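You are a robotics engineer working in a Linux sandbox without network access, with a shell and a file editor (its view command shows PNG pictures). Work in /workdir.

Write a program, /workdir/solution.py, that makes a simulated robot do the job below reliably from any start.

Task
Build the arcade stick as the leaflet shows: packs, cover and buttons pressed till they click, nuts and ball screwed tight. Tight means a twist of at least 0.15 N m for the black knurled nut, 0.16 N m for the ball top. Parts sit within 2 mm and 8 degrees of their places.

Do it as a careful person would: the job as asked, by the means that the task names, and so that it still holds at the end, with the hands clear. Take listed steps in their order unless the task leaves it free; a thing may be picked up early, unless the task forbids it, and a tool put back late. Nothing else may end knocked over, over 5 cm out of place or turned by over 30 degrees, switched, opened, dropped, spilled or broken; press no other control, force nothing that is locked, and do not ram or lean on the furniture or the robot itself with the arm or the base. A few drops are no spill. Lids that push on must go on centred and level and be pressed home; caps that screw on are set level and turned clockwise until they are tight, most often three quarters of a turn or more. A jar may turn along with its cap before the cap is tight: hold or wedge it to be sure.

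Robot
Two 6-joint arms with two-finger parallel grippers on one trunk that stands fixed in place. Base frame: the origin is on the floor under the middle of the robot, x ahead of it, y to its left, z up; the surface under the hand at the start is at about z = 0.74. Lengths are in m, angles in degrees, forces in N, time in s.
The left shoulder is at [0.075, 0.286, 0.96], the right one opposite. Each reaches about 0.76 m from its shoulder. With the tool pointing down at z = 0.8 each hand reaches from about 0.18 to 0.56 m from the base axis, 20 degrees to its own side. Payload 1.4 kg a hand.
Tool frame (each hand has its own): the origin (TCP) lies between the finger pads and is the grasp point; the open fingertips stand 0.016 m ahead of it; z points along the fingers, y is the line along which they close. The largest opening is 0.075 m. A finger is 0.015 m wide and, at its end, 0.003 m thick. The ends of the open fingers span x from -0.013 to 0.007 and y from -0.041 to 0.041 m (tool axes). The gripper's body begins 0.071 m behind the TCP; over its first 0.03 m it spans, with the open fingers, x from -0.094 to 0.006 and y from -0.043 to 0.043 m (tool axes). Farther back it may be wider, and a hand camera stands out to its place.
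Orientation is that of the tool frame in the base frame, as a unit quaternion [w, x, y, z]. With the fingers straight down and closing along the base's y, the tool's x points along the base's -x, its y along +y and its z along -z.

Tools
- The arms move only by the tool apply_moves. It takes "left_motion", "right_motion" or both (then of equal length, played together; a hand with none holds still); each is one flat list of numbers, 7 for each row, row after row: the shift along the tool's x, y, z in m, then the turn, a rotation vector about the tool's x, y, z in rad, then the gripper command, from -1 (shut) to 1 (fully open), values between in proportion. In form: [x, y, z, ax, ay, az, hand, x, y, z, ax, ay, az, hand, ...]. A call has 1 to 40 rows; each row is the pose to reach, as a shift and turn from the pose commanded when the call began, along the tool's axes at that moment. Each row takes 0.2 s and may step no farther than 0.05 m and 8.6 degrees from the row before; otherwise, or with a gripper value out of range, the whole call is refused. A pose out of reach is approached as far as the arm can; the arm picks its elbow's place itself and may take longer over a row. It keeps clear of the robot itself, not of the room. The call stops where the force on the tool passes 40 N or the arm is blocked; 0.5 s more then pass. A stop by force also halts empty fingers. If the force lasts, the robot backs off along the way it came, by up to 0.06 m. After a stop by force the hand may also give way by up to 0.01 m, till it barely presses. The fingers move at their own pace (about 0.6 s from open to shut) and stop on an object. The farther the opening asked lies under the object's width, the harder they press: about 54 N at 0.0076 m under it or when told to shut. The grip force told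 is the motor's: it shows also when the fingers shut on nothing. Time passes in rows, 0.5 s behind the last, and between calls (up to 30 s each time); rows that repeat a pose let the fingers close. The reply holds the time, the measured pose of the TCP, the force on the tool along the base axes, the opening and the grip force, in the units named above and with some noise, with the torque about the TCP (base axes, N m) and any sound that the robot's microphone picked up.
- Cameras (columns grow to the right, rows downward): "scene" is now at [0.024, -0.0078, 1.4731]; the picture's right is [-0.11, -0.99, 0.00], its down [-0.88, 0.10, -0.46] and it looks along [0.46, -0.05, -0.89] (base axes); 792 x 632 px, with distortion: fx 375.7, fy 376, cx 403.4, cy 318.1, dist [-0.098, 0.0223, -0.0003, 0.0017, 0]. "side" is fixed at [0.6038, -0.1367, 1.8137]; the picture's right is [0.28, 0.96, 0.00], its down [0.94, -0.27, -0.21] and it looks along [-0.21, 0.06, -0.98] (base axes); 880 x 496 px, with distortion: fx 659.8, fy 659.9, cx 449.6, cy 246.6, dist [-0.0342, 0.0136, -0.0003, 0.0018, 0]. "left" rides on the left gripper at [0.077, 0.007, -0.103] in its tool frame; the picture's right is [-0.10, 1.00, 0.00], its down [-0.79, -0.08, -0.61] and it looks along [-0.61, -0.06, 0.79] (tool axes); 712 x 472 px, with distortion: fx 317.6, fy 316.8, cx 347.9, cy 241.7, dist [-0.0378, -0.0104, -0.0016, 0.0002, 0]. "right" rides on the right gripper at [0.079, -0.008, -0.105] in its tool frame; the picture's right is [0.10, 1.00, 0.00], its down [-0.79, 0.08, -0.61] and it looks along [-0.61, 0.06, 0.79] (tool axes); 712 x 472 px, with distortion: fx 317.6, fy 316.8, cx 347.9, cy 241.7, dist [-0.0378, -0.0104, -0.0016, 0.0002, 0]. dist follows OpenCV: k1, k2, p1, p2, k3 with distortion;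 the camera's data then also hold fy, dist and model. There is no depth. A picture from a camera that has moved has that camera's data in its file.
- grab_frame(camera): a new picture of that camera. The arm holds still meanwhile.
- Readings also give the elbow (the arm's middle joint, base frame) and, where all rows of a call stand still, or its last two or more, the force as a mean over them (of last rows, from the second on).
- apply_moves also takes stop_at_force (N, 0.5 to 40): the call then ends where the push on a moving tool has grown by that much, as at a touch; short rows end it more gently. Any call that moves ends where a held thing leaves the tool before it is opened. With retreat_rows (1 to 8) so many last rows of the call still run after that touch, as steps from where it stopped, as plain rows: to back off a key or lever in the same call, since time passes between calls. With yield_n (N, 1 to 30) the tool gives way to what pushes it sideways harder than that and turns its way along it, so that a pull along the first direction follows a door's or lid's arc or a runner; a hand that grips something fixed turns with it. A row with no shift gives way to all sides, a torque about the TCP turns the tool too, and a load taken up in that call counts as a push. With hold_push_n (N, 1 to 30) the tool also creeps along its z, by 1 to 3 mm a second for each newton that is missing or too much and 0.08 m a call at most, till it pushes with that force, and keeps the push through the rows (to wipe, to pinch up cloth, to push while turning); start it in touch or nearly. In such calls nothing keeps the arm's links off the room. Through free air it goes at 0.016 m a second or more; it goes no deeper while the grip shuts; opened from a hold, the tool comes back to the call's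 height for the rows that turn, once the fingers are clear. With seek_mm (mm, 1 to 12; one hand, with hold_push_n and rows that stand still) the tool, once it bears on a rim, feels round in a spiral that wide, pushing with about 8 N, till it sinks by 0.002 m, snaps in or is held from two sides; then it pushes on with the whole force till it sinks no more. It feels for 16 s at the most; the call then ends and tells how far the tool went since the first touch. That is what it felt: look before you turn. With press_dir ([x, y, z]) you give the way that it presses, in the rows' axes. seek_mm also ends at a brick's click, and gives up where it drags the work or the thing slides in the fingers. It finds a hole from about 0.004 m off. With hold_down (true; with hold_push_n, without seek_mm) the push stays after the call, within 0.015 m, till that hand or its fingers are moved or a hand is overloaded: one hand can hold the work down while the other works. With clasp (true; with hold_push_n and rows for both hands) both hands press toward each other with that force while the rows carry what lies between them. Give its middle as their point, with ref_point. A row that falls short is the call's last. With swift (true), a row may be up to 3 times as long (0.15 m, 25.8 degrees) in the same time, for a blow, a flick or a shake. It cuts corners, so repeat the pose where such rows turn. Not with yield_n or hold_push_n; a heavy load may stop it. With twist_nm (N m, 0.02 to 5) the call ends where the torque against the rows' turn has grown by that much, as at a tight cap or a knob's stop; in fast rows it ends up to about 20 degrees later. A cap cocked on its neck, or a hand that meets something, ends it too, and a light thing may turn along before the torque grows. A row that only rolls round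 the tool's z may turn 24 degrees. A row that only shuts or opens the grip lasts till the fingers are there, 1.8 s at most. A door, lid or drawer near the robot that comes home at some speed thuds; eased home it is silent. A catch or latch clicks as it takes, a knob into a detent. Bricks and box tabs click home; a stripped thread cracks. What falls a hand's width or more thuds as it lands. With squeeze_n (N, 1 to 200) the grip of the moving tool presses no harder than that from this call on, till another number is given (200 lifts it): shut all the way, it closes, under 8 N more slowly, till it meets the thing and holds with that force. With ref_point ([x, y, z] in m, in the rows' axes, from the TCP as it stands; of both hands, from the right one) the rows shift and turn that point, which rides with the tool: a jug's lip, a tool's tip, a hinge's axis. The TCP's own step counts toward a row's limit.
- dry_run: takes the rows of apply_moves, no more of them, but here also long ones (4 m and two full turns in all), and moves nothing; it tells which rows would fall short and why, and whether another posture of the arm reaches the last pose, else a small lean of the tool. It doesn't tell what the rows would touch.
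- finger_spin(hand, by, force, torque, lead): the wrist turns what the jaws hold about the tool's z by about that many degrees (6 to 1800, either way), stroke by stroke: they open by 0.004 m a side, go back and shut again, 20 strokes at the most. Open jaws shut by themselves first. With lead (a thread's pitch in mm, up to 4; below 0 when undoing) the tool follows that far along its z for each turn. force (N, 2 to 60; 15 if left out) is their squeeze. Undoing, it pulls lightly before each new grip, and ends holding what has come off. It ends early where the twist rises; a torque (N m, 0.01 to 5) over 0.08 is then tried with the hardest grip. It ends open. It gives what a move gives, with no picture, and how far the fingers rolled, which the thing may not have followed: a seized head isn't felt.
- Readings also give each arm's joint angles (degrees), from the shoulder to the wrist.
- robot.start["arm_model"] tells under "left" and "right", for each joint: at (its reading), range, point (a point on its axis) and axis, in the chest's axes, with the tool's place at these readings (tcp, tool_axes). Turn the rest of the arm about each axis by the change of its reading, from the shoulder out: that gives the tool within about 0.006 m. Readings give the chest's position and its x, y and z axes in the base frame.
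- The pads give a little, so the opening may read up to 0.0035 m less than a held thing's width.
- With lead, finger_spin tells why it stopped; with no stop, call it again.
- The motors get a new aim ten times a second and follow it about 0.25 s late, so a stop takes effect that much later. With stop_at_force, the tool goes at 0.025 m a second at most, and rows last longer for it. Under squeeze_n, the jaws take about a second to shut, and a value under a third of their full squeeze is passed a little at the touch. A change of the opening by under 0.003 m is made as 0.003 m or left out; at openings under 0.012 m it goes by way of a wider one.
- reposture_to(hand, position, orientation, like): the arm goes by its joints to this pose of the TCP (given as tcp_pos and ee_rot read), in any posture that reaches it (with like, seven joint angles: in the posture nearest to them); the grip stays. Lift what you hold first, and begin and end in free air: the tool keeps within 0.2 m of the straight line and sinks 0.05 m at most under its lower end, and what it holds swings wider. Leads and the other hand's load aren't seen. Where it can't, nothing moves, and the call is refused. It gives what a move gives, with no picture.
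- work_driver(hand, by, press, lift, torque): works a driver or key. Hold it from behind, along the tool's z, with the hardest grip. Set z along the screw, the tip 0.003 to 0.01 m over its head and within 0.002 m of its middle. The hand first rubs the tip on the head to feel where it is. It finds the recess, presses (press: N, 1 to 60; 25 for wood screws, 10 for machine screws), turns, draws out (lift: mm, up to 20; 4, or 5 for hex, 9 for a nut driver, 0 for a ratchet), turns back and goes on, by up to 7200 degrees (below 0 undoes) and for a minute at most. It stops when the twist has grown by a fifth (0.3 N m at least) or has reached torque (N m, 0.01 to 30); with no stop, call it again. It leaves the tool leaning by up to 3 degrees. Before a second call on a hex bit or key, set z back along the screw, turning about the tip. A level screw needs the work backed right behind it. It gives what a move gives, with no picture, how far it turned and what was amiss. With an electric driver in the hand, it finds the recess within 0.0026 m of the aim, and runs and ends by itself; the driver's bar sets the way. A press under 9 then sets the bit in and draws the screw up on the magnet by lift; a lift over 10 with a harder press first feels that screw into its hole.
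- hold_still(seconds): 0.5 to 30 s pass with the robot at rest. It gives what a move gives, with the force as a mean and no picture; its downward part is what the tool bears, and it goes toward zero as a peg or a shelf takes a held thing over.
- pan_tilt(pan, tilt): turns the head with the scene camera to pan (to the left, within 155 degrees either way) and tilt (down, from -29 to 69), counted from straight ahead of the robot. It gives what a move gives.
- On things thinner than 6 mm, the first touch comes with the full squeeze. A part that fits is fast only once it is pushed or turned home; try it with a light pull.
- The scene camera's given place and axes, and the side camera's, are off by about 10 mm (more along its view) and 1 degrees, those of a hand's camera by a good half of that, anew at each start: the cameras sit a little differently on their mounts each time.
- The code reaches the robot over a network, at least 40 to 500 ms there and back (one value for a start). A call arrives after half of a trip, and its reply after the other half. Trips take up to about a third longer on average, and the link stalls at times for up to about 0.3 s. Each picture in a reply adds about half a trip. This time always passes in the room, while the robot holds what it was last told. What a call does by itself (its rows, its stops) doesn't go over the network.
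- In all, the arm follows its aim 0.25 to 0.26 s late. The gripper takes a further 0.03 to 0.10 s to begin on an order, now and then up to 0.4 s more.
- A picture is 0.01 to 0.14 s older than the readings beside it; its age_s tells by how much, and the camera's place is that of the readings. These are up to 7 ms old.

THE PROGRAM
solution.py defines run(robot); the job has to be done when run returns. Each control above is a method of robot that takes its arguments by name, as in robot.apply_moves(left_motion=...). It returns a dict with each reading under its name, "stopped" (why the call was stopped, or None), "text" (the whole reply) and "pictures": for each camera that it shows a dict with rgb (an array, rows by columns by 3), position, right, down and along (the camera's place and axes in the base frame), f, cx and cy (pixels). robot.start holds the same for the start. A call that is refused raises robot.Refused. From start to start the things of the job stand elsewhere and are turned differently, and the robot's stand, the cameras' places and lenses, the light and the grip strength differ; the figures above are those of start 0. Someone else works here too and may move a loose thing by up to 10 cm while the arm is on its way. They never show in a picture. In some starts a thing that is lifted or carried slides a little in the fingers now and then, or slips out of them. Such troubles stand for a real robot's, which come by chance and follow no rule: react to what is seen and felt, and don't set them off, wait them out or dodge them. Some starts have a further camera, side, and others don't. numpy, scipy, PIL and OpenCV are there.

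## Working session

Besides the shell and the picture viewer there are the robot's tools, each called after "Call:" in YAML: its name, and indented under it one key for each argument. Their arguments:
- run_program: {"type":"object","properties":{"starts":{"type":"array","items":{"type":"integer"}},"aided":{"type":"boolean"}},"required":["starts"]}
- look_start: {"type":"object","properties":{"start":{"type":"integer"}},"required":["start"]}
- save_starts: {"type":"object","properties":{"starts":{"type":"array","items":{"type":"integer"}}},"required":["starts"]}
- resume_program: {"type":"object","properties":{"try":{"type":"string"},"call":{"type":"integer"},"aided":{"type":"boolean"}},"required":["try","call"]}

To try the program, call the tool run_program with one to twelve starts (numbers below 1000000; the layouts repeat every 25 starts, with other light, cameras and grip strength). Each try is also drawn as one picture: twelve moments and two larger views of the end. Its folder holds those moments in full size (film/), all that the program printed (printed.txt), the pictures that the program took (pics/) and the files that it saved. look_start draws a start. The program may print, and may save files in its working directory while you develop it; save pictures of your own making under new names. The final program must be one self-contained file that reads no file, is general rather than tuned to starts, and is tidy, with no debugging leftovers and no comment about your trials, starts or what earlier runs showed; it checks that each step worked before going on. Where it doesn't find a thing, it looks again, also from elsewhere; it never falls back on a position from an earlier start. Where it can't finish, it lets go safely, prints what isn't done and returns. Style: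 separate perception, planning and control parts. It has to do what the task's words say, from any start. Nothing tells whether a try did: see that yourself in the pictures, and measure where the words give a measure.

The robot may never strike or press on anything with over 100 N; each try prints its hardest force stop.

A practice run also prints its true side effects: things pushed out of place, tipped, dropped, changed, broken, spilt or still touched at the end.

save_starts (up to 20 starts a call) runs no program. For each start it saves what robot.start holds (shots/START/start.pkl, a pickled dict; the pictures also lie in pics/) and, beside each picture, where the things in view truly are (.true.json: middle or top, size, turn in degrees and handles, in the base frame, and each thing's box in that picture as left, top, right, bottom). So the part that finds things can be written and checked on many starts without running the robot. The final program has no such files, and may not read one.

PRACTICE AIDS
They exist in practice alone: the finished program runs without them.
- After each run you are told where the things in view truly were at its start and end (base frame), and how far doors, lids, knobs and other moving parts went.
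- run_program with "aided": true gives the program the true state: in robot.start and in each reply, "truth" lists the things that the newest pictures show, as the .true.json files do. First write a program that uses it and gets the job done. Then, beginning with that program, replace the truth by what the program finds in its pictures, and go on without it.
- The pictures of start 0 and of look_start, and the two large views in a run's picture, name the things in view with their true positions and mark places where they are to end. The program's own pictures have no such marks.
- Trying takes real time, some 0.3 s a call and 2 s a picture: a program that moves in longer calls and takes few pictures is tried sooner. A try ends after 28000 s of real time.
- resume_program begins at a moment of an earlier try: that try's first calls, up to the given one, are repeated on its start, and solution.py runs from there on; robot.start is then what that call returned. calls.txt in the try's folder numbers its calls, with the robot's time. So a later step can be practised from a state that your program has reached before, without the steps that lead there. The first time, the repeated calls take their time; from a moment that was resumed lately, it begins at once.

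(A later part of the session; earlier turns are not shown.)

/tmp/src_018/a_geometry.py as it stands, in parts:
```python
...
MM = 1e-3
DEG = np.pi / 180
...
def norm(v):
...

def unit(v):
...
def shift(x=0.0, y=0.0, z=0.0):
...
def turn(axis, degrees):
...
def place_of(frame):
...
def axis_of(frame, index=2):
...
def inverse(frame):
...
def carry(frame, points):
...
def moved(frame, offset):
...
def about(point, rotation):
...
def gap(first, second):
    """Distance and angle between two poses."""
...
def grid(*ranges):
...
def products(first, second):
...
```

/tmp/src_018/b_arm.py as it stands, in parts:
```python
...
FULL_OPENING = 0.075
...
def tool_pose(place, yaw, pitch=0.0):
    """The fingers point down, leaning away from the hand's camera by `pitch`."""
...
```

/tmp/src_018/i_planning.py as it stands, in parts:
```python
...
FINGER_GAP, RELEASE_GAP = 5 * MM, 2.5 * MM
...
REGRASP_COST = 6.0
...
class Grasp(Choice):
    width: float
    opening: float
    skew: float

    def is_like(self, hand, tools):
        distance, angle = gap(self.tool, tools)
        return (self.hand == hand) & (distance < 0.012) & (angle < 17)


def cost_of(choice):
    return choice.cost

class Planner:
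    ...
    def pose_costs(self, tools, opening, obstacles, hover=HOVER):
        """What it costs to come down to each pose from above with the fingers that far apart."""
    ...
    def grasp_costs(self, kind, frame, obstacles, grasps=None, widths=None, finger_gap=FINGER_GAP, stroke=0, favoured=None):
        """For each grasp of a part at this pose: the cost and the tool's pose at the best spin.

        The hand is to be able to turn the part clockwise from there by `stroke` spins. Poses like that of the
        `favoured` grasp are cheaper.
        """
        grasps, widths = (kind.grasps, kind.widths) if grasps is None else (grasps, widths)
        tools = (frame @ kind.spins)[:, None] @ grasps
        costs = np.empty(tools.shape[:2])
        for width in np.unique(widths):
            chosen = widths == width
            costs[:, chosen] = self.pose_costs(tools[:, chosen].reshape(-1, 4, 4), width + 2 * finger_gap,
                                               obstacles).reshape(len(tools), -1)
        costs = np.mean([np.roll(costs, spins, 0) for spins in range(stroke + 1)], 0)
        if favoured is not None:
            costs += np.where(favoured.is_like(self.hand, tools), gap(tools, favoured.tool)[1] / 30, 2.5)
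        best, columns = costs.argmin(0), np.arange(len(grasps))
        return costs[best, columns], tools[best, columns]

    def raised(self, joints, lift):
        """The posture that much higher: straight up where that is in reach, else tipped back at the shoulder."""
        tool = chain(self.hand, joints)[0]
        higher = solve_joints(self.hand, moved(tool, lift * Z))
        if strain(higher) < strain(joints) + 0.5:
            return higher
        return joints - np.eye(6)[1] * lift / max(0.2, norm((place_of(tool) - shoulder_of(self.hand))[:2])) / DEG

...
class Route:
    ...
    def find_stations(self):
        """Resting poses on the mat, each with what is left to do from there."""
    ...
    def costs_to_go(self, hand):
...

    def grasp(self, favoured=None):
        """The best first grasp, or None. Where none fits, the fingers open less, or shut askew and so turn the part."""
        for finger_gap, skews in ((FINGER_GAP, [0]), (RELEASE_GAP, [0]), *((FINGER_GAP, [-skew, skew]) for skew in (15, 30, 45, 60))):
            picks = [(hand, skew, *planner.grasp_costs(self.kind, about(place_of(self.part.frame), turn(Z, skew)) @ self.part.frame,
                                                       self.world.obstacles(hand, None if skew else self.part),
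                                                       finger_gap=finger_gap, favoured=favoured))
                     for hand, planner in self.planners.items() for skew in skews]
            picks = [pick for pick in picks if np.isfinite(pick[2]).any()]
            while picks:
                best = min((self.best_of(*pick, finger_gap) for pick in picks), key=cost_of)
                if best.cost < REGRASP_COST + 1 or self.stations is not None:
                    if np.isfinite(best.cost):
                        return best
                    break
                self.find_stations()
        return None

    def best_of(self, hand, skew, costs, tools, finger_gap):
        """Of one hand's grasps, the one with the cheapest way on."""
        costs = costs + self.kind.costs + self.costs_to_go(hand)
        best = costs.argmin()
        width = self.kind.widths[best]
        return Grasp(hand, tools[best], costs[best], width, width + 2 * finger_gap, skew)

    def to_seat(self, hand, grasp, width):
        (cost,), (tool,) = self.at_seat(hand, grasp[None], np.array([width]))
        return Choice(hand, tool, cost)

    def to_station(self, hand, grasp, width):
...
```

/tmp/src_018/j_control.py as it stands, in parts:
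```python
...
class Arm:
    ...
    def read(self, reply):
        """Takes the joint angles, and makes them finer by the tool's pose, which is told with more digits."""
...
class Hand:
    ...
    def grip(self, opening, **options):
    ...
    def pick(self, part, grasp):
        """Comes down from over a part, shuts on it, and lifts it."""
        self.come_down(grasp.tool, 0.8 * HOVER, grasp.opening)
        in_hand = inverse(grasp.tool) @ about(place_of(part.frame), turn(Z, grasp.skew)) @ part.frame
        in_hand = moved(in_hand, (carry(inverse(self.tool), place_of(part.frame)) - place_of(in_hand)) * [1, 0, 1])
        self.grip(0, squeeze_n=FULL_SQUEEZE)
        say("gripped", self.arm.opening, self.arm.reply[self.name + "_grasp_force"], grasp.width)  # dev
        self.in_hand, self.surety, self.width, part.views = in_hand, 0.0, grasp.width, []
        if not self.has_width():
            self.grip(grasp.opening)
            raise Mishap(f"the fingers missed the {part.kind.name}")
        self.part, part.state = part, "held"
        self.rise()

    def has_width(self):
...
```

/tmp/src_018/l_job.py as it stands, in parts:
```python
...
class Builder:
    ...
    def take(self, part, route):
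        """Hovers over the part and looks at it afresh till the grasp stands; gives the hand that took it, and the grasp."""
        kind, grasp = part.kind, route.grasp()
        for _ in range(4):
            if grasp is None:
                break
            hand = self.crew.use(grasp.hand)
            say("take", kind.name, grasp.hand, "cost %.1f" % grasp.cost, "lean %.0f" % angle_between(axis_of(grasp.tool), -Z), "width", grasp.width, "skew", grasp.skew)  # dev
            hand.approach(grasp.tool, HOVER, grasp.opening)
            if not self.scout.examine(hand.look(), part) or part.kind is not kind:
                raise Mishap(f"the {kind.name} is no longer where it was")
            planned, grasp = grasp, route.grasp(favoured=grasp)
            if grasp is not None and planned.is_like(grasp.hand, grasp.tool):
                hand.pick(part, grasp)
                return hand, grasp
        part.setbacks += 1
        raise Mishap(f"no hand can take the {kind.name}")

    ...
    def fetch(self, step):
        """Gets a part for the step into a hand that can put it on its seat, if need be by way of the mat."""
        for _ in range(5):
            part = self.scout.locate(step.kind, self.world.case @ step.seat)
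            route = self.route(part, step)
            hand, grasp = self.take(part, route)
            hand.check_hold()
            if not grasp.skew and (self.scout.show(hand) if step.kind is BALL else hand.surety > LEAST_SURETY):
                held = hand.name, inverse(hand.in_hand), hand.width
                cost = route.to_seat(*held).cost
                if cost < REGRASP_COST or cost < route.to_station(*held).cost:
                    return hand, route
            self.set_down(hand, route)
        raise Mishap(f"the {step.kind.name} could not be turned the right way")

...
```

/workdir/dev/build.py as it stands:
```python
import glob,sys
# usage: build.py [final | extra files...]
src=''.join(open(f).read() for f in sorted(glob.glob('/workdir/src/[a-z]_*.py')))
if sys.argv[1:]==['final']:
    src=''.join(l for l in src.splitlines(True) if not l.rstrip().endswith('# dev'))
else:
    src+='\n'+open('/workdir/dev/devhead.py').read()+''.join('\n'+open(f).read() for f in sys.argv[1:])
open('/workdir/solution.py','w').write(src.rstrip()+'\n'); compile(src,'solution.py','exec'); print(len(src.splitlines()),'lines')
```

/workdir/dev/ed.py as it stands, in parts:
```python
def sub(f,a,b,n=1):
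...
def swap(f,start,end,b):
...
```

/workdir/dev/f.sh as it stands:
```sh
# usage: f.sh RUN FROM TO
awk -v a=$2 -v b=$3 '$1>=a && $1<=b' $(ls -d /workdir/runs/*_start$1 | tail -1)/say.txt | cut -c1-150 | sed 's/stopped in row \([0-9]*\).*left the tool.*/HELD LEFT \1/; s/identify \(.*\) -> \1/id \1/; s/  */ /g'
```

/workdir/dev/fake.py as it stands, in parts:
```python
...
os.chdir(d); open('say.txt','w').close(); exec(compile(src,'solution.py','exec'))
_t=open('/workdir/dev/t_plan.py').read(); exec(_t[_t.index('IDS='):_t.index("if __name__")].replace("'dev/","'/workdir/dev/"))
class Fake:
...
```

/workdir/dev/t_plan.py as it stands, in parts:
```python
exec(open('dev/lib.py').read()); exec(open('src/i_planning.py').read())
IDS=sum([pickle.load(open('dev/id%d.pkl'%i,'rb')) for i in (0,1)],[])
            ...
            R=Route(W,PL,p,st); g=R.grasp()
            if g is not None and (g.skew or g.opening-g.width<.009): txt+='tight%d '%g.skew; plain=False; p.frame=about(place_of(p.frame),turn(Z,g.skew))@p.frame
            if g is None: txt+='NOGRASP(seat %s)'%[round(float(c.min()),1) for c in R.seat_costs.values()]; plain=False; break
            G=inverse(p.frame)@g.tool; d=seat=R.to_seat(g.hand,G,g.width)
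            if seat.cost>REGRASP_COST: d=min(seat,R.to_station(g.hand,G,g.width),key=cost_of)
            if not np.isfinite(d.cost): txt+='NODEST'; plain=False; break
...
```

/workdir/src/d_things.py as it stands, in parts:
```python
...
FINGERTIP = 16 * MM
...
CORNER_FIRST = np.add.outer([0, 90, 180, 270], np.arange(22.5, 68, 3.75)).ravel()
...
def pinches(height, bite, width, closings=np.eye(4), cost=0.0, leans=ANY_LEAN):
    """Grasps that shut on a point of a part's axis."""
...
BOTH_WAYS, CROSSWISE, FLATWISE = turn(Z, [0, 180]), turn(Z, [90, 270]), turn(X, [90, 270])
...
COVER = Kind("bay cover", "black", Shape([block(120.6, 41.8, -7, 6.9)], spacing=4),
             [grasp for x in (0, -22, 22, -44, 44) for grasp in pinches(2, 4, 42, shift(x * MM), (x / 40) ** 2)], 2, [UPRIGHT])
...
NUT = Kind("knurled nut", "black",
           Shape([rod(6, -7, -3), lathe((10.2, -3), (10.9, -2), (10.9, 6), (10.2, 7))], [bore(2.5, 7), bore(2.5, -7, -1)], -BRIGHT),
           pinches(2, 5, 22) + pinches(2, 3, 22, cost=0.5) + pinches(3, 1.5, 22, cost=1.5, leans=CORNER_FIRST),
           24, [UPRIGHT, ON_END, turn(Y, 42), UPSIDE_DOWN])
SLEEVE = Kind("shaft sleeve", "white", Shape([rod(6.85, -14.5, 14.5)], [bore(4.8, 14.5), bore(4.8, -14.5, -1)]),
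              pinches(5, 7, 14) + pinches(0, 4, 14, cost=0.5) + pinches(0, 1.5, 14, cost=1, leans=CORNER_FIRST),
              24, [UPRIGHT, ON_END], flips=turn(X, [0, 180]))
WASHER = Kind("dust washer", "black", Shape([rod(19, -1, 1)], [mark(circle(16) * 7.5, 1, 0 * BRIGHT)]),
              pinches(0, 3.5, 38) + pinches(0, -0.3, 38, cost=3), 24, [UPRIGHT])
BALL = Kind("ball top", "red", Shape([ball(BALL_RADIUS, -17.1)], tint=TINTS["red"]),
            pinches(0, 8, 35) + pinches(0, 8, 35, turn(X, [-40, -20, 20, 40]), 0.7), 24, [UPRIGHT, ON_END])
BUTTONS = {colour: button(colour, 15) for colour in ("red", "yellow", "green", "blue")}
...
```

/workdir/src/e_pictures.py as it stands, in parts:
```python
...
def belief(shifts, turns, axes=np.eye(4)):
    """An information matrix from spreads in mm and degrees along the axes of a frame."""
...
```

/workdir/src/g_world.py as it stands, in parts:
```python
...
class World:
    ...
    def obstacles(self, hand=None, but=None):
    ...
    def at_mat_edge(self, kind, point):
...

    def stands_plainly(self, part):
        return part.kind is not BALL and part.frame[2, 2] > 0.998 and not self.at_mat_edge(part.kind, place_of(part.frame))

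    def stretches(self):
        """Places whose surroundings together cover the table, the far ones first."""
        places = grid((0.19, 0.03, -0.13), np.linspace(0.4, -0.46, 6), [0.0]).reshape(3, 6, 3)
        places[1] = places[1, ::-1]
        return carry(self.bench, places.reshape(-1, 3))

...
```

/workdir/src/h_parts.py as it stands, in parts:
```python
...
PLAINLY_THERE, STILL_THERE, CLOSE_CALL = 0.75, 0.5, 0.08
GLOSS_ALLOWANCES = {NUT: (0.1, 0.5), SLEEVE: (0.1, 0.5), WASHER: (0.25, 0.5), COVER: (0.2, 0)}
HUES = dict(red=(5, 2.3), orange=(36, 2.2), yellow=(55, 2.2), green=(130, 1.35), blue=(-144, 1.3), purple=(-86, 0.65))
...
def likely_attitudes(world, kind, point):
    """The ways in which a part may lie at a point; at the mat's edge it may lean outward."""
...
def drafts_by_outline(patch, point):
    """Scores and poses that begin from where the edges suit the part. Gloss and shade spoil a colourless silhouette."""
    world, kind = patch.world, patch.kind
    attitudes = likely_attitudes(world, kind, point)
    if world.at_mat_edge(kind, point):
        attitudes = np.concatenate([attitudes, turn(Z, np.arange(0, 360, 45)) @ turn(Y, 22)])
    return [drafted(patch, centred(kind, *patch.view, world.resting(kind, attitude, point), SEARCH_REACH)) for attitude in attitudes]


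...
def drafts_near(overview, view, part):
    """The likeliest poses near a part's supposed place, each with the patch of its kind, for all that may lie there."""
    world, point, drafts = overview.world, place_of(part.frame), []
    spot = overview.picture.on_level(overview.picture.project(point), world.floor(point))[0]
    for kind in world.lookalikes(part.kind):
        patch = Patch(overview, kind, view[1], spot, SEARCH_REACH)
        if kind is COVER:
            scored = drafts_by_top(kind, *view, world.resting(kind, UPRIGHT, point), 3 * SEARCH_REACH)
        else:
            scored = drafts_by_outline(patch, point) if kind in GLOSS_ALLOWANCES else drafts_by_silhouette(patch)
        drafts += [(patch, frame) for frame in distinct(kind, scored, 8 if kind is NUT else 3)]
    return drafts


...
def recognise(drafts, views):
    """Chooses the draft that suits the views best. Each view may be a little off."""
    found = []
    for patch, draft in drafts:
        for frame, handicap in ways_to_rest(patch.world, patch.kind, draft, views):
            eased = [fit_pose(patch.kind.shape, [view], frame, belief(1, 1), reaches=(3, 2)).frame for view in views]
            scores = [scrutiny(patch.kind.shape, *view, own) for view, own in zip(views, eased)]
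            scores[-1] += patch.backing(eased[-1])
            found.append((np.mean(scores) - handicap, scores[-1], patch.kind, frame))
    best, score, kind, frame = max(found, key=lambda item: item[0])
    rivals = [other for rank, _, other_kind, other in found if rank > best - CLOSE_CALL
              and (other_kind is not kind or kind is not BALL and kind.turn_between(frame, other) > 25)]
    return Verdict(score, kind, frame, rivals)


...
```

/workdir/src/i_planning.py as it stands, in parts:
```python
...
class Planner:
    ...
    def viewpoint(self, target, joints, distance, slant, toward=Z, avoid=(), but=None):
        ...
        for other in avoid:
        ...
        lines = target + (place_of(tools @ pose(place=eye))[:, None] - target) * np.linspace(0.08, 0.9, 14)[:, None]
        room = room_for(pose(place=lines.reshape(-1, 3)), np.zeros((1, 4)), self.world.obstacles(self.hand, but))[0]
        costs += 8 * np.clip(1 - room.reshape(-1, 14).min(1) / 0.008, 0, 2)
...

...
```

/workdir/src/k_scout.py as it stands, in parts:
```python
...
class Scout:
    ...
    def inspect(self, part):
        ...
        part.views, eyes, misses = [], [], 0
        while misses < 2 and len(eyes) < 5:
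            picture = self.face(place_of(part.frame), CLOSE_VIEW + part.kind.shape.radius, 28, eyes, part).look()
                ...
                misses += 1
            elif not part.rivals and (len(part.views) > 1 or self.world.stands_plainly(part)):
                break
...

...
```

```bash
cd /workdir; cat > /tmp/e.py <<'E'
exec(open('dev/ed.py').read())
sub('h_parts.py','frame, belief(1, 1), reaches=(3, 2)).frame for view in views]','frame, belief((2, 2, 0.7), 1), reaches=(4, 3, 2)).frame for view in views]')
sub('h_parts.py','scores[-1], patch.kind, frame))','scores[-1], patch.kind, eased[-1]))')
sub('h_parts.py','WASHER: (0.25, 0.5), COVER: (0.2, 0)}','WASHER: (0.25, 0.5), COVER: (0.25, 0), BUTTONS["white"]: (0.15, 0.8)}')
sub('h_parts.py','if kind in GLOSS_ALLOWANCES else','if kind in (NUT, WASHER, SLEEVE) else')
sub('h_parts.py','''    attitudes = likely_attitudes(world, kind, point)
    if world.at_mat_edge''','''    if kind is WASHER and norm(point - world.washer_place) < 0.025:
        point = world.washer_place
    attitudes = likely_attitudes(world, kind, point)
    if world.at_mat_edge''')
sub('i_planning.py','np.zeros((1, 4)), self.world.obstacles(self.hand, but))[0]','np.zeros((1, 4)), self.world.obstacles(self.hand, but) + self.trunk)[0]')
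swap('g_world.py','    def stands_plainly','    def stretches','''    def views_needed(self, part):
        """One close view will do for a part that stands on a level place; one on its side is seen from all round."""
        if part.kind is not BALL and part.frame[2, 2] < 0.35:
            return 3
        return 2 if part.kind is BALL or part.frame[2, 2] < 0.998 or self.at_mat_edge(part.kind, place_of(part.frame)) else 1

''')
sub('k_scout.py','while misses < 2 and len(eyes) < 5:','while misses < 3 and len(eyes) < 5:')
sub('k_scout.py','elif not part.rivals and (len(part.views) > 1 or self.world.stands_plainly(part)):','elif not part.rivals and len(part.views) >= self.world.views_needed(part):')
E
python3 /tmp/e.py; grep -n stands_plainly src/*.py dev/*.py | cut -c1-80; bash dev/p2.sh dev/t_nuts.py
```

```text
334 knurle t90 *26 r2 v1 0.95 ang 95 pos 4.1 |*24 r3 v2 0.89 ang 176 pos 4.5
343 shaft  t90 *22 r0 v1 1.00 ang 2 pos 3.7 |*24 r0 v2 0.82 ang 4 pos 4.2 | 34 r0 v3 0.91 ang 4 pos 3.3
343 shaft  t90  34 r0 v1 0.91 ang 4 pos 2.9 |*24 r0 v2 0.82 ang 4 pos 4.1 |*22 r0 v3 1.01 ang 4 pos 3.8
346 shaft  t90 *22 r0 v0 0.75 ang 90 pos 8.6 | 20 r0 v1 0.84 ang 1 pos 2.2
355 knurle t15 *180 r0 v0 0.65 ang 15 pos 5.2 | 182 r0 v1 1.40 ang 5 pos 2.3
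359 knurle t90 *108 r0 v1 0.97 ang 177 pos 4.1 |*167 r1 v2 0.89 ang 177 pos 2.9 | 175 r2 v3 0.89 ang 4 pos 1.6
360 knurle t43 *138 r0 v0 0.65 ang 43 pos 5.1 |*141 r0 v0 0.50 ang 43 pos 5.1 | 144 r0 v1 1.10 ang 3 pos 0.8
360 knurle t43  167 r1 v1 0.79 ang 5 pos 1.2 |*171 r1 v0 0.67 ang 5 pos 1.2
360 knurle t43 *171 r0 v0 0.63 ang 43 pos 7.0 | 167 r1 v1 0.81 ang 4 pos 1.3 | 147 r0 v2 0.67 ang 1 pos 0.4
361 knurle t47 *202 r0 v0 0.75 ang 47 pos 7.9 |*200 r0 v0 0.70 ang 47 pos 7.9 | 197 r0 v1 1.28 ang 6 pos 1.2
999 [((0, True, False), 2), ((1, False, False), 29), ((1, False, True), 5), ((1, True, False), 2), ((2, False, False), 28), ((2, True, False), 2), ((2, True, True), 1), ((3, False, False), 8), ((3, False, True), 2), ((3, True, False), 1)] [0.7  0.71 0.73 0.75 0.77 0.78 0.78 0.79] 139s
999 [((0, True, False), 5), ((0, True, True), 1), ((1, False, False), 31), ((1, False, True), 5), ((1, True, True), 1), ((2, False, False), 29), ((2, False, True), 1), ((2, True, True), 1), ((3, False, False), 14)] [0.5  0.56 0.58 0.63 0.65 0.65 0.67 0.67] 159s
```

```bash
cd /workdir; bash dev/f.sh 360 136 260 | grep -v "^[0-9]* *[0-9.]* *look\|held" | head -70; cat dev/t_why.py
```

```text
138 246s id knurled nut views 1 score 0.92 tilt 46 slant 24 [1.47 1.34 1.13] [202.96 31.36 748.13]
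141 255s id knurled nut views 2 score 0.56 tilt 90 slant 33 [ 2.73 -12.05 2.82] [205.69 19.31 750.95]
141 255s id knurled nut views 1 score 0.45 tilt 85 slant 32 [ 0.37 -3.4 2.4 ] [203.34 27.96 750.52]
144 263s id knurled nut views 1 score 1.18 tilt 42 slant 39 [-0.48 -0.6 1.12] [202.48 30.76 749.24]
147 271s id knurled nut views 2 score 0.91 tilt 42 slant 47 [ 0.01 -0.34 0.31] [202.5 30.42 749.55]
147 271s MISHAP no hand can take the knurled nut
149 274s ===== 4 knurled nut cpu 25
151 277s identify knurled nut -> dust washer views 1 score 0.37 tilt 0 slant 30 [ -2.96 -25.02 -8.21] [426.09 226.6 749. ]
153 280s id knurled nut views 1 score 0.42 tilt 42 slant 43 [-1.32 47.67 -0. ] [427.73 299.3 757.21]
156 287s id knurled nut views 1 score 1.35 tilt 47 slant 23 [ 0.39 0.5 -0.49] [202.88 30.91 749.06]
159 295s id knurled nut views 2 score 0.63 tilt 90 slant 32 [ 3.42 -11.41 1.84] [206.3 19.51 750.9 ]
159 295s id knurled nut views 1 score 0.28 tilt 90 slant 31 [ 0.23 -1.08 1.83] [203.12 29.83 750.9 ]
162 304s id knurled nut views 1 score 1.14 tilt 42 slant 40 [-0.44 0.24 0.17] [202.45 31.15 749.23]
164 307s id knurled nut views 2 score 1.30 tilt 44 slant 39 [ 0.67 -1.17 1.54] [203.12 29.98 750.77]
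165 319s take knurled nut left cost 13.2 lean 20 width 0.022 skew -30
167 323s id knurled nut views 3 score 0.87 tilt 42 slant 8 [-1.77 0.15 -1.8 ] [201.35 30.13 748.98]
167 323s MISHAP no hand can take the knurled nut
169 326s ===== 4 knurled nut cpu 39
171 327s id knurled nut views 1 score 0.76 tilt 42 slant 18 [ 0.86 -0.49 0.23] [202.21 29.65 749.21]
174 337s id knurled nut views 1 score 0.91 tilt 44 slant 31 [2.4 0.51 2.2 ] [203.75 30.65 751.17]
177 345s id knurled nut views 2 score 0.74 tilt 42 slant 39 [-0.84 0.36 -1.77] [202.91 31.01 749.41]
177 345s MISHAP no hand can take the knurled nut
179 348s ===== 4 knurled nut cpu 42
182 355s id knurled nut views 1 score 1.32 tilt 42 slant 23 [-0.66 0.08 -0.2 ] [202.25 31.08 749.21]
185 363s id knurled nut views 2 score 0.74 tilt 93 slant 31 [ 8.7 -5.66 3.23] [210.95 25.42 752.43]
185 363s MISHAP no hand can take the knurled nut
187 367s GAVE UP carry_out
187 367s ===== 5 knurled nut cpu 43
190 374s id knurled nut views 1 score 1.61 tilt 46 slant 21 [-7.58 5.21 -3.26] [203.37 30.63 749.18]
193 382s id knurled nut views 2 score 0.49 tilt 0 slant 32 [ 1.24 -8.04 -2.14] [204.62 22.6 747.04]
193 382s id knurled nut views 1 score 0.66 tilt 42 slant 27 [ 6.24 35.94 0.04] [209.61 66.57 749.21]
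196 391s id knurled nut views 1 score 1.20 tilt 42 slant 39 [-1.08 0.3 0.06] [202.3 30.93 749.24]
199 398s id knurled nut views 2 score 0.86 tilt 42 slant 47 [ 0.26 -0.33 0.4 ] [202.56 30.59 749.64]
199 398s MISHAP no hand can take the knurled nut
201 402s ===== 5 knurled nut cpu 48
204 409s id knurled nut views 1 score 1.58 tilt 46 slant 23 [ 0.2 0.33 -1.16] [202.76 30.92 748.47]
207 417s id knurled nut views 2 score 0.69 tilt 90 slant 31 [ 8.69 -6.19 2.4 ] [211.45 24.73 750.87]
207 417s MISHAP no hand can take the knurled nut
209 420s ===== 5 knurled nut cpu 49
212 427s id knurled nut views 1 score 1.83 tilt 45 slant 20 [-9.14 6.49 -1.68] [202.31 31.22 749.19]
215 435s id knurled nut views 2 score 0.62 tilt 90 slant 32 [ 4.7 -11.59 1.68] [207.01 19.63 750.87]
215 435s id knurled nut views 1 score 0.33 tilt 90 slant 32 [ 0.43 -1.49 1.72] [202.74 29.73 750.91]
218 444s id knurled nut views 1 score 1.05 tilt 45 slant 46 [ 1.18 -0.37 1.83] [203.49 30.85 751.02]
220 446s id knurled nut views 2 score 0.60 tilt 45 slant 33 [ 0.13 -0.17 0.25] [203.62 30.68 751.27]
220 446s id knurled nut views 1 score 0.90 tilt 28 slant 32 [ 0.77 3.11 -5.22] [204.26 33.96 745.79]
223 455s id knurled nut views 2 score 0.97 tilt 42 slant 48 [-2.12 -3.47 3.5 ] [202.14 30.49 749.3 ]
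223 455s MISHAP no hand can take the knurled nut
225 458s ===== 5 knurled nut cpu 55
228 465s id knurled nut views 1 score 0.82 tilt 45 slant 24 [-0.11 0.65 0.26] [202.03 31.15 749.56]
231 474s id knurled nut views 1 score 0.38 tilt 42 slant 32 [ 3.28 -6.62 -0.08] [205.42 23.87 749.21]
236 483s id knurled nut views 1 score 1.88 tilt 3 slant 24 [ 0.07 -0.49 -0.34] [222.72 -78.88 754.66]
236 483s id blue button views 1 score 1.77 tilt 0 slant 41 [-0.67 1.25 0.06] [ 240.18 -161.4 762.56]
239 492s id knurled nut views 2 score 0.58 tilt 0 slant 38 [-0.07 -0.17 0.42] [222.65 -79.05 755.08]
239 492s id knurled nut views 1 score 0.69 tilt 3 slant 38 [ 0.08 -0.59 1.14] [222.8 -79.47 755.81]
239 492s identify dust washer -> knurled nut views 1 score 0.82 tilt 54 slant 45 [-0.16 4.29 6.51] [205.25 28.91 747.51]
242 502s id knurled nut views 1 score 1.44 tilt 3 slant 39 [-0.36 0.63 -0.77] [222.36 -78.26 753.89]
245 511s id knurled nut views 2 score 1.19 tilt 3 slant 39 [-0.05 -0.86 1.06] [222.31 -79.12 754.95]
245 511s take knurled nut left cost 0.2 lean 3 width 0.022 skew 0
247 514s id knurled nut views 3 score 1.01 tilt 0 slant 23 [-0.18 -0.05 0.05] [222.13 -79.17 755. ]
248 519s at grasp [ 0.56 -1.57 1.59 -0.39 -0.31 -0.08]
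249 522s at grasp [ 1.25 0.26 2.04 -0.06 -0.1 0.04]
250 524s at grasp [ 0.76 -2.15 1. -0.51 -0.18 -0.05]
251 525s gripped 0.0204 53.9 0.022
253 527s hover cost 0.1 lean 9
256 534s lowered to 2.0 [ 2.23 -2.95 6.35 -0.28 -0.86 -0.15] [1.8, -3.8, 3.5]
258 539s pull 10.71946998613682 [-0.9, 1.5, -0.7]
259 540s hover cost 0.1 lean 8
__name__='x'; exec(open('dev/t_plan.py').read())
for s,k in ((9,NUT),(10,NUT),(11,NUT),(23,NUT),(14,BUTTONS['blue']),(11,BALL),(21,SLEEVE)):
    rng=np.random.default_rng(s); W=truth_world(s,rng); PL={h:Planner(W,Calibration(h,shift(.078,0,-.104))) for h in SIDES}
    for p in PL.values(): p.calibration.terms[6:]=0
    for p in [p for p in W.parts if p.kind is k]:
        near=sorted(((round(norm(place_of(q.frame)-place_of(p.frame))/MM),q.kind.name) for q in W.parts if q is not p))[:2]
        print(s,k.name,place_of(p.frame)/MM,'axis',axis_of(p.frame),'bench',W.on_bench(place_of(p.frame))/MM,near)
        tools=((p.frame@k.spins)[:,None]@k.grasps).reshape(-1,4,4); tools=tools[axis_of(tools)[:,2]<-.45]
        for h,pl in PL.items():
            q=pl.calibration.joints(tools,False); a=np.isfinite(strain(q))&np.isfinite(strain(pl.calibration.joints(moved(tools,HOVER*Z),False))); b=np.isfinite(pl.reach_costs(tools))&np.isfinite(pl.reach_costs(moved(tools,HOVER*Z)))
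            room=room_for(tools,hand_spheres(k.widths[0]+.01),W.obstacles(h,p))[0]
            if b.any(): t=tools[b][room[b].argmax()]; sp=hand_spheres(k.widths[0]+.01); print('      ',[( [n for n,v in list(globals().items()) if v is o.shape] or 'part',(room_for(t[None],sp,[o])[0][0]/MM).round(1)) for o in W.obstacles(h,p) if room_for(t[None],sp,[o])[0][0]<.004],'lean %.0f'%angle_between(axis_of(t),-Z))
            print('   ',h,len(tools),'reach',a.sum(),'trunk',b.sum(),'room',(room>0).sum(),'both',((room>0)&b).sum(),'best room',(room[b].max()/MM).round(1) if b.any() else None,'trunk room',(pl.trunk_room(q[a&(room>0)]).max()/MM).round(1) if (a&(room>0)).any() else None)
```

```bash
cd /workdir; python3 dev/t_why.py; cat src/b_arm.py
```

```text
9 knurled nut [234. -97. 755.] axis [0. 0. 1.] bench [-166. -107.  -43.] [(56, 'shaft sleeve'), (99, 'white button')]
       [] lean 23
    left 1344 reach 606 trunk 196 room 639 both 40 best room 5.5 trunk room 12.1
       [] lean 23
    right 1344 reach 622 trunk 274 room 736 both 70 best room 5.5 trunk room 20.0
9 knurled nut [538.49 265.13 749.  ] axis [ 0.99 -0.1  -0.06] bench [138.49 255.13 -49.  ] [(107, 'lever unit'), (115, 'battery pack')]
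       [(['TABLE'], np.float64(-1.7))] lean 21
    left 762 reach 198 trunk 198 room 0 both 0 best room -1.7 trunk room None
       [(['MAT'], np.float64(-7.3)), (['TABLE'], np.float64(-9.5)), (['CASE_BODY'], np.float64(-14.2)), (['LEAFLET'], np.float64(-14.2)), ('part', np.float64(-22.0))] lean 60
    right 762 reach 15 trunk 15 room 0 both 0 best room -22.0 trunk room None
10 knurled nut [232. -72. 755.] axis [0. 0. 1.] bench [-168.  -32.  -43.] [(85, 'blue button'), (110, 'knurled nut')]
       [] lean 23
    left 1344 reach 635 trunk 218 room 651 both 43 best room 5.5 trunk room 17.6
       [] lean 23
    right 1344 reach 638 trunk 268 room 710 both 53 best room 5.5 trunk room 17.6
10 knurled nut [212.01  36.11 749.2 ] axis [-0.61  0.27  0.74] bench [-187.99   76.11  -48.8 ] [(110, 'knurled nut'), (193, 'shaft sleeve')]
       [(['MAT'], np.float64(-2.5)), (['TABLE'], np.float64(2.2)), (['CASE_BODY'], np.float64(-16.5)), (['CASE_STUDS'], np.float64(-1.2))] lean 26
    left 1114 reach 356 trunk 34 room 178 both 0 best room -16.5 trunk room -14.1
       [(['MAT'], np.float64(-2.5)), (['TABLE'], np.float64(2.2)), (['CASE_BODY'], np.float64(-16.5)), (['CASE_STUDS'], np.float64(-1.2))] lean 26
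    right 1114 reach 607 trunk 43 room 178 both 0 best room -16.5 trunk room -14.1
11 knurled nut [265.77 115.56 748.97] axis [-0.67 -0.06  0.74] bench [-184.23   55.56  -49.03] [(81, 'knurled nut'), (115, 'shaft sleeve')]
       [(['MAT'], np.float64(2.7))] lean 15
    left 1106 reach 347 trunk 109 room 184 both 10 best room 2.7 trunk room 16.6
       [(['MAT'], np.float64(3.9))] lean 15
    right 1106 reach 541 trunk 93 room 184 both 11 best room 3.9 trunk room 13.4
11 knurled nut [280. 195. 755.] axis [0. 0. 1.] bench [-170.  135.  -43.] [(48, 'shaft sleeve'), (81, 'knurled nut')]
       [] lean 23
    left 1344 reach 583 trunk 463 room 747 both 209 best room 5.5 trunk room 20.0
       [] lean 23
    right 1344 reach 348 trunk 190 room 599 both 75 best room 5.5 trunk room 20.0
23 knurled nut [260. 170. 755.] axis [0. 0. 1.] bench [-140.   60.  -43.] [(46, 'white button'), (54, 'knurled nut')]
       [] lean 23
    left 1344 reach 573 trunk 388 room 500 both 67 best room 5.5 trunk room 20.0
       [] lean 23
    right 1344 reach 455 trunk 220 room 397 both 73 best room 5.5 trunk room 20.0
23 knurled nut [217. 202. 750.] axis [-0.72  0.    0.69] bench [-183.   92.  -48.] [(54, 'knurled nut'), (80, 'ball top')]
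       [(['MAT'], np.float64(0.7)), (['CASE_BODY'], np.float64(-14.5)), (['CASE_STUDS'], np.float64(-13.2)), ('part', np.float64(0.2))] lean 22
    left 1080 reach 251 trunk 45 room 225 both 0 best room -14.5 trunk room -14.7
       [(['MAT'], np.float64(-4.1)), (['TABLE'], np.float64(1.0)), (['CASE_BODY'], np.float64(-29.6)), (['CASE_STUDS'], np.float64(-18.3)), ('part', np.float64(-9.3))] lean 33
    right 1080 reach 441 trunk 18 room 65 both 0 best room -29.6 trunk room -14.7
14 blue button [ 688.75 -418.98  758.74] axis [ 0.41 -0.03  0.91] bench [ 138.75 -328.98  -39.26] [(88, 'orange button'), (133, 'green button')]
    left 796 reach 0 trunk 0 room 525 both 0 best room None trunk room None
       [('part', np.float64(2.7)), ('part', np.float64(3.6))] lean 44
    right 796 reach 30 trunk 30 room 525 both 2 best room 2.7 trunk room 20.0
11 ball top [687. 333. 757.] axis [0. 0. 1.] bench [237. 273. -41.] [(202, 'lever unit'), (245, 'battery pack')]
       [(['TABLE'], np.float64(-2.3)), (['LEAFLET'], np.float64(3.3))] lean 36
    left 1944 reach 253 trunk 253 room 103 both 0 best room -2.3 trunk room None
    right 1944 reach 0 trunk 0 room 103 both 0 best room None trunk room None
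21 shaft sleeve [637.33 208.8  748.41] axis [ 1.    0.03 -0.03] bench [137.33 248.8  -49.59] [(104, 'lever unit'), (135, 'battery pack')]
       [(['MAT'], np.float64(3.7)), (['TABLE'], np.float64(2.9)), (['CARD'], np.float64(1.0)), ('part', np.float64(1.5))] lean 32
    left 1572 reach 260 trunk 260 room 18 both 8 best room 1.0 trunk room 20.0
    right 1572 reach 0 trunk 0 room 18 both 0 best room None trunk room None
# ======================================================================================================================
# Model of the arms
# ======================================================================================================================

SIDES = {"left": 1.0, "right": -1.0}
JOINT_LIMITS = np.array([[-148, 173], [-88, 118], [2, 175], [-88, 88], [2, 178], [-118, 118]], float)
UPPER_ARM, FOREARM, FOREARM_BEND, WRIST, HAND, FINGER_BEND = 0.264, 0.245, 0.06, 0.074, 0.1663, 0.044
SHOULDER_ARM = 0.02
FULL_OPENING = 0.075
POINTING_DOWN = turn(Y, 180)
LINK_MASSES = np.array([1.2, 1.0, 0.45, 0.35, 0.7])


def shoulder_of(hand):
    return np.array([0.06, 0.3 * SIDES[hand], 0.96])


def tool_pose(place, yaw, pitch=0.0):
    """The fingers point down, leaning away from the hand's camera by `pitch`."""
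    return pose(place=place) @ turn(Z, yaw) @ turn(Y, -np.asarray(pitch, float)) @ POINTING_DOWN


def chain(hand, joints):
    """The tool's pose, and a point on each joint's axis and its direction."""
    side, q = SIDES[hand], np.moveaxis(np.asarray(joints, float), -1, 0)
    links = [(shoulder_of(hand), -side * Z, q[0]), (SHOULDER_ARM * X, Y, q[1]), (UPPER_ARM * Z, Y, q[2] - 90),
             (FOREARM * X + FOREARM_BEND * Z, Y, q[3]), (WRIST * X, side * Z, q[4] - 90), (HAND / 2 * X, -side * X, q[5])]
    frame, points, axes = np.eye(4), [], []
    for offset, axis, angle in links:
        frame = frame @ pose(place=offset) @ turn(axis, angle)
        points.append(place_of(frame))
        axes.append(frame[..., :3, :3] @ axis)
    tool = frame @ shift(HAND / 2) @ turn(Y, 90) @ shift(FINGER_BEND)
    return tool, np.stack(points, -2), np.stack(axes, -2)


def solve_joints(hand, tool):
    """The joint angles that give a pose of the tool; NaN where it is too far away."""
    side, along, across = SIDES[hand], axis_of(tool), axis_of(tool, 0)
    wrist = place_of(tool) - HAND * along - FINGER_BEND * across - shoulder_of(hand)
    heading = np.arctan2(wrist[..., 1], wrist[..., 0])
    outward = np.stack([np.cos(heading), np.sin(heading), 0 * heading], -1)
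    sideways = np.cross(Z, outward)
    yaw = np.arcsin(np.clip(dot(along, sideways), -1, 1))
    pitch = np.arctan2(-along[..., 2], dot(along, outward))
    pitch = np.where(pitch < -np.pi / 2, pitch + 2 * np.pi, pitch)
    out, up = dot(wrist, outward) - SHOULDER_ARM - WRIST * np.cos(pitch), wrist[..., 2] + WRIST * np.sin(pitch)
    forearm = np.hypot(FOREARM, FOREARM_BEND)
    cosine = (out ** 2 + up ** 2 - UPPER_ARM ** 2 - forearm ** 2) / (2 * UPPER_ARM * forearm)
    bend = np.arccos(np.where(abs(cosine) <= 1, cosine, np.nan))
    shoulder = np.arctan2(out, up) - np.arctan2(forearm * np.sin(bend), UPPER_ARM + forearm * np.cos(bend))
    elbow = bend + np.arctan2(FOREARM_BEND, FOREARM)
    unrolled = -np.sin(pitch)[..., None] * outward - np.cos(pitch)[..., None] * Z
    roll = np.arctan2(dot(np.cross(unrolled, across), along), dot(unrolled, across))
    return np.stack([-side * heading, shoulder, elbow, pitch - shoulder - elbow + np.pi / 2,
                     np.pi / 2 + side * yaw, -side * roll], -1) / DEG


def jacobian(hand, joints):
    """Shift and turn of the tool (rows) for a radian of each joint (columns)."""
    tool, points, axes = chain(hand, joints)
    return np.swapaxes(np.concatenate([np.cross(axes, place_of(tool)[..., None, :] - points), axes], -1), -1, -2)


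def gravity_torques(hand, joints):
    tool, points, axes = chain(hand, joints)
    gripper = place_of(tool @ shift(-0.03, 0, -0.095))
    centres = np.stack([points[..., 1:3, :].mean(-2), points[..., 2:4, :].mean(-2), points[..., 4, :],
                        points[..., 5, :], gripper], -2)
    moments = np.cross(centres[..., None, :, :] - points[..., None, :], -9.81 * LINK_MASSES[:, None] * Z)
    borne = np.arange(1, 6) >= np.arange(6)[:, None]
    return (dot(moments, axes[..., None, :]) * borne).sum(-1)
```

```bash
cd /workdir; cat > /tmp/e.py <<'E'
exec(open('dev/ed.py').read())
sub('i_planning.py','''    opening: float
    skew: float

    def is_like(self, hand, tools):
        distance, angle = gap(self.tool, tools)
        return (self.hand == hand) & (distance < 0.012) & (angle < 17)
''','''    opening: float
    is_rough: bool = False

    def is_like(self, hand, tools):
        distance, angle = gap(self.tool, tools)
        return (self.hand == hand) & (distance < 0.012) & (angle < 17)

    def cost_of_change(self, hand, tools):
        return np.where(self.is_like(hand, tools), gap(tools, self.tool)[1] / 30, 2.5)
''')
sub('i_planning.py','costs += np.where(favoured.is_like(self.hand, tools), gap(tools, favoured.tool)[1] / 30, 2.5)','costs += favoured.cost_of_change(self.hand, tools)')
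sub('i_planning.py','''    def raised(self''','''    def rough_grasp(self, part, favoured=None):
        """A grasp that may shut askew and turn the part. It will do to bring the part to a better place."""
        yaw, pitch, roll, bite = grid(np.arange(0, 360, 7.5), np.arange(-45, 61, 7.5), (-12, 0, 12), (4, 2, 0.5)).T
        kind, attitudes = part.kind, tool_pose(np.zeros(3), yaw, pitch) @ turn(X, roll)
        corners, closings = carry(part.frame, kind.shape.corners), axis_of(attitudes, 1)
        along = closings @ corners.T
        touched = [side * along > (side * along).max(1, keepdims=True) - 1 * MM for side in (1, -1)]
        middles = np.mean([chosen @ corners / chosen.sum(1, keepdims=True) for chosen in touched], 0)
        tools = moved(attitudes, middles) @ shift(0.3 * bite * MM, 0, bite * MM - FINGERTIP)
        proper = np.unique(axis_of(products(part.frame @ kind.spins, kind.grasps), 1).round(3), axis=0)
        costs = np.arccos(abs(closings @ unit(proper).T).max(1).clip(0, 1)) / DEG / 12 + (4 - bite) / 2
        openings = np.ceil(np.ptp(along, axis=1) / MM + 7) * MM
        costs[openings > FULL_OPENING] = np.inf
        for opening in np.unique(openings[np.isfinite(costs)]):
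            costs[openings == opening] += self.pose_costs(tools[openings == opening], opening, self.world.obstacles(self.hand, part))
        if favoured is not None:
            costs += favoured.cost_of_change(self.hand, tools)
        best = costs.argmin()
        return Grasp(self.hand, tools[best], costs[best], np.ptp(along[best]), openings[best], is_rough=True)

    def raised(self''')
swap('i_planning.py','    def grasp(self, favoured','    def to_seat','''    def grasp(self, favoured=None):
        """The best first grasp, or None. Where none fits, the fingers open less, or take the part roughly."""
        for finger_gap in () if favoured and favoured.is_rough else (FINGER_GAP, RELEASE_GAP):
            picks = [(hand, *planner.grasp_costs(self.kind, self.part.frame, self.obstacles(hand), finger_gap=finger_gap, favoured=favoured))
                     for hand, planner in self.planners.items()]
            picks = [pick for pick in picks if np.isfinite(pick[1]).any()]
            while picks:
                best = min((self.best_of(*pick, finger_gap) for pick in picks), key=cost_of)
                if best.cost < REGRASP_COST + 1 or self.stations is not None:
                    if np.isfinite(best.cost):
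                        return best
                    break
                self.find_stations()
        best = min((planner.rough_grasp(self.part, favoured) for planner in self.planners.values()), key=cost_of)
        return best if np.isfinite(best.cost) else None

    def best_of(self, hand, costs, tools, finger_gap):
        """Of one hand's grasps, the one with the cheapest way on."""
        costs = costs + self.kind.costs + self.costs_to_go(hand)
        best = costs.argmin()
        width = self.kind.widths[best]
        return Grasp(hand, tools[best], costs[best], width, width + 2 * finger_gap)

''')
sub('i_planning.py','''        tools = (frame @ kind.spins)[:, None] @ grasps
''','''        if kind.is_round and abs(frame[2, 2]) < 0.99:
            frame = frame @ turn(Z, np.arctan2(frame[2, 1], frame[2, 0]) / DEG)
        tools = (frame @ kind.spins)[:, None] @ grasps
''')
sub('j_control.py','''        in_hand = inverse(grasp.tool) @ about(place_of(part.frame), turn(Z, grasp.skew)) @ part.frame
''','''        in_hand = inverse(grasp.tool) @ part.frame
''')
sub('j_control.py','''        if not self.has_width():
            self.grip(grasp.opening)''','''        if grasp.is_rough:
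            self.width = max(self.arm.opening + 1.5 * MM, 9 * MM)
        if not self.has_width():
            self.grip(grasp.opening)''')
sub('l_job.py','"skew", grasp.skew','"rough", grasp.is_rough')
sub('l_job.py','if not grasp.skew and','if not grasp.is_rough and')
sub('d_things.py','''pinches(2, 5, 22) + pinches(2, 3, 22, cost=0.5) + pinches(3, 1.5, 22, cost=1.5, leans=CORNER_FIRST),''','''pinches(2, 5, 22) + pinches(2, 3, 22, cost=0.5) + pinches(3, 1.5, 22, cost=1.5, leans=CORNER_FIRST)
           + pinches(-0.5, 1.5, 22, cost=2.5, leans=CORNER_FIRST) + pinches(0, 2.5, 14, FLATWISE, 2, (0, 7.5)),''')
sub('d_things.py','''pinches(0, 1.5, 14, cost=1, leans=CORNER_FIRST),''','''pinches(0, 1.5, 14, cost=1, leans=CORNER_FIRST)
              + pinches(0, 2, 29, FLATWISE, 2, (0, 7.5)),''')
sub('d_things.py','pinches(0, 8, 35) + pinches(0, 8, 35, turn','pinches(0, 8, 35) + pinches(0, 4, 35, cost=1.5) + pinches(0, 8, 35, turn')
E
python3 /tmp/e.py
python3 - <<'E'
s=open('/workdir/dev/t_plan.py').read()
s=s.replace("(g.skew or g.opening-g.width<.009): txt+='tight%d '%g.skew; plain=False; p.frame=about(place_of(p.frame),turn(Z,g.skew))@p.frame","(g.is_rough or g.opening-g.width<.009): txt+='tight'+('ROUGH%.1f '%g.cost if g.is_rough else ' '); plain=False")
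s=s.replace("if seat.cost>REGRASP_COST: d=min(seat,R.to_station(g.hand,G,g.width),key=cost_of)","if g.is_rough: d=R.to_station(g.hand,G,g.width)\n            elif seat.cost>REGRASP_COST: d=min(seat,R.to_station(g.hand,G,g.width),key=cost_of)")
open('/workdir/dev/t_plan.py','w').write(s)
E
bash dev/p2.sh dev/t_plan.py
```

```text
0 21s 
1 6s 
2 11s 
3 10s 
4 12s 
5 6s 
6 13s 
7 6s 
8 8s 
9 40s nut:tight L34>34 L22>26 L27>15 [r165@15]
10 25s nut:tightROUGH5.1 L32>22 L27>15 [r165@15]
11 19s bal:tight L42>42 show z0.87 11 [l165@0]
12 13s 
13 14s 
14 12s 
15 15s 
16 6s 
17 10s 
18 6s 
19 7s 
20 9s 
21 21s 
22 7s 
23 18s 
24 19s 
```

```bash
cd /workdir; wc -l src/*; python3 dev/build.py dev/logonly.py; cat dev/logonly.py; timeout 500 python3 dev/fake.py 1 2>&1 | tail -30
```

```text
   140 src/a_geometry.py
    74 src/b_arm.py
   145 src/c_shapes.py
   223 src/d_things.py
   209 src/e_pictures.py
   149 src/f_calibration.py
   140 src/g_world.py
   396 src/h_parts.py
   376 src/i_planning.py
   335 src/j_control.py
   179 src/k_scout.py
   222 src/l_job.py
  2588 total
2647 lines
_seated=Builder.is_seated
def is_seated(s,part,*a):
    ok=_seated(s,part,*a); say('SEATED' if ok else 'NOT SEATED',part.kind.name); tell(part); return ok
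Builder.is_seated=is_seated
ATTEMPTS=5
CAP=1900
343 586s END cpu 11
The arcade stick is built.
```

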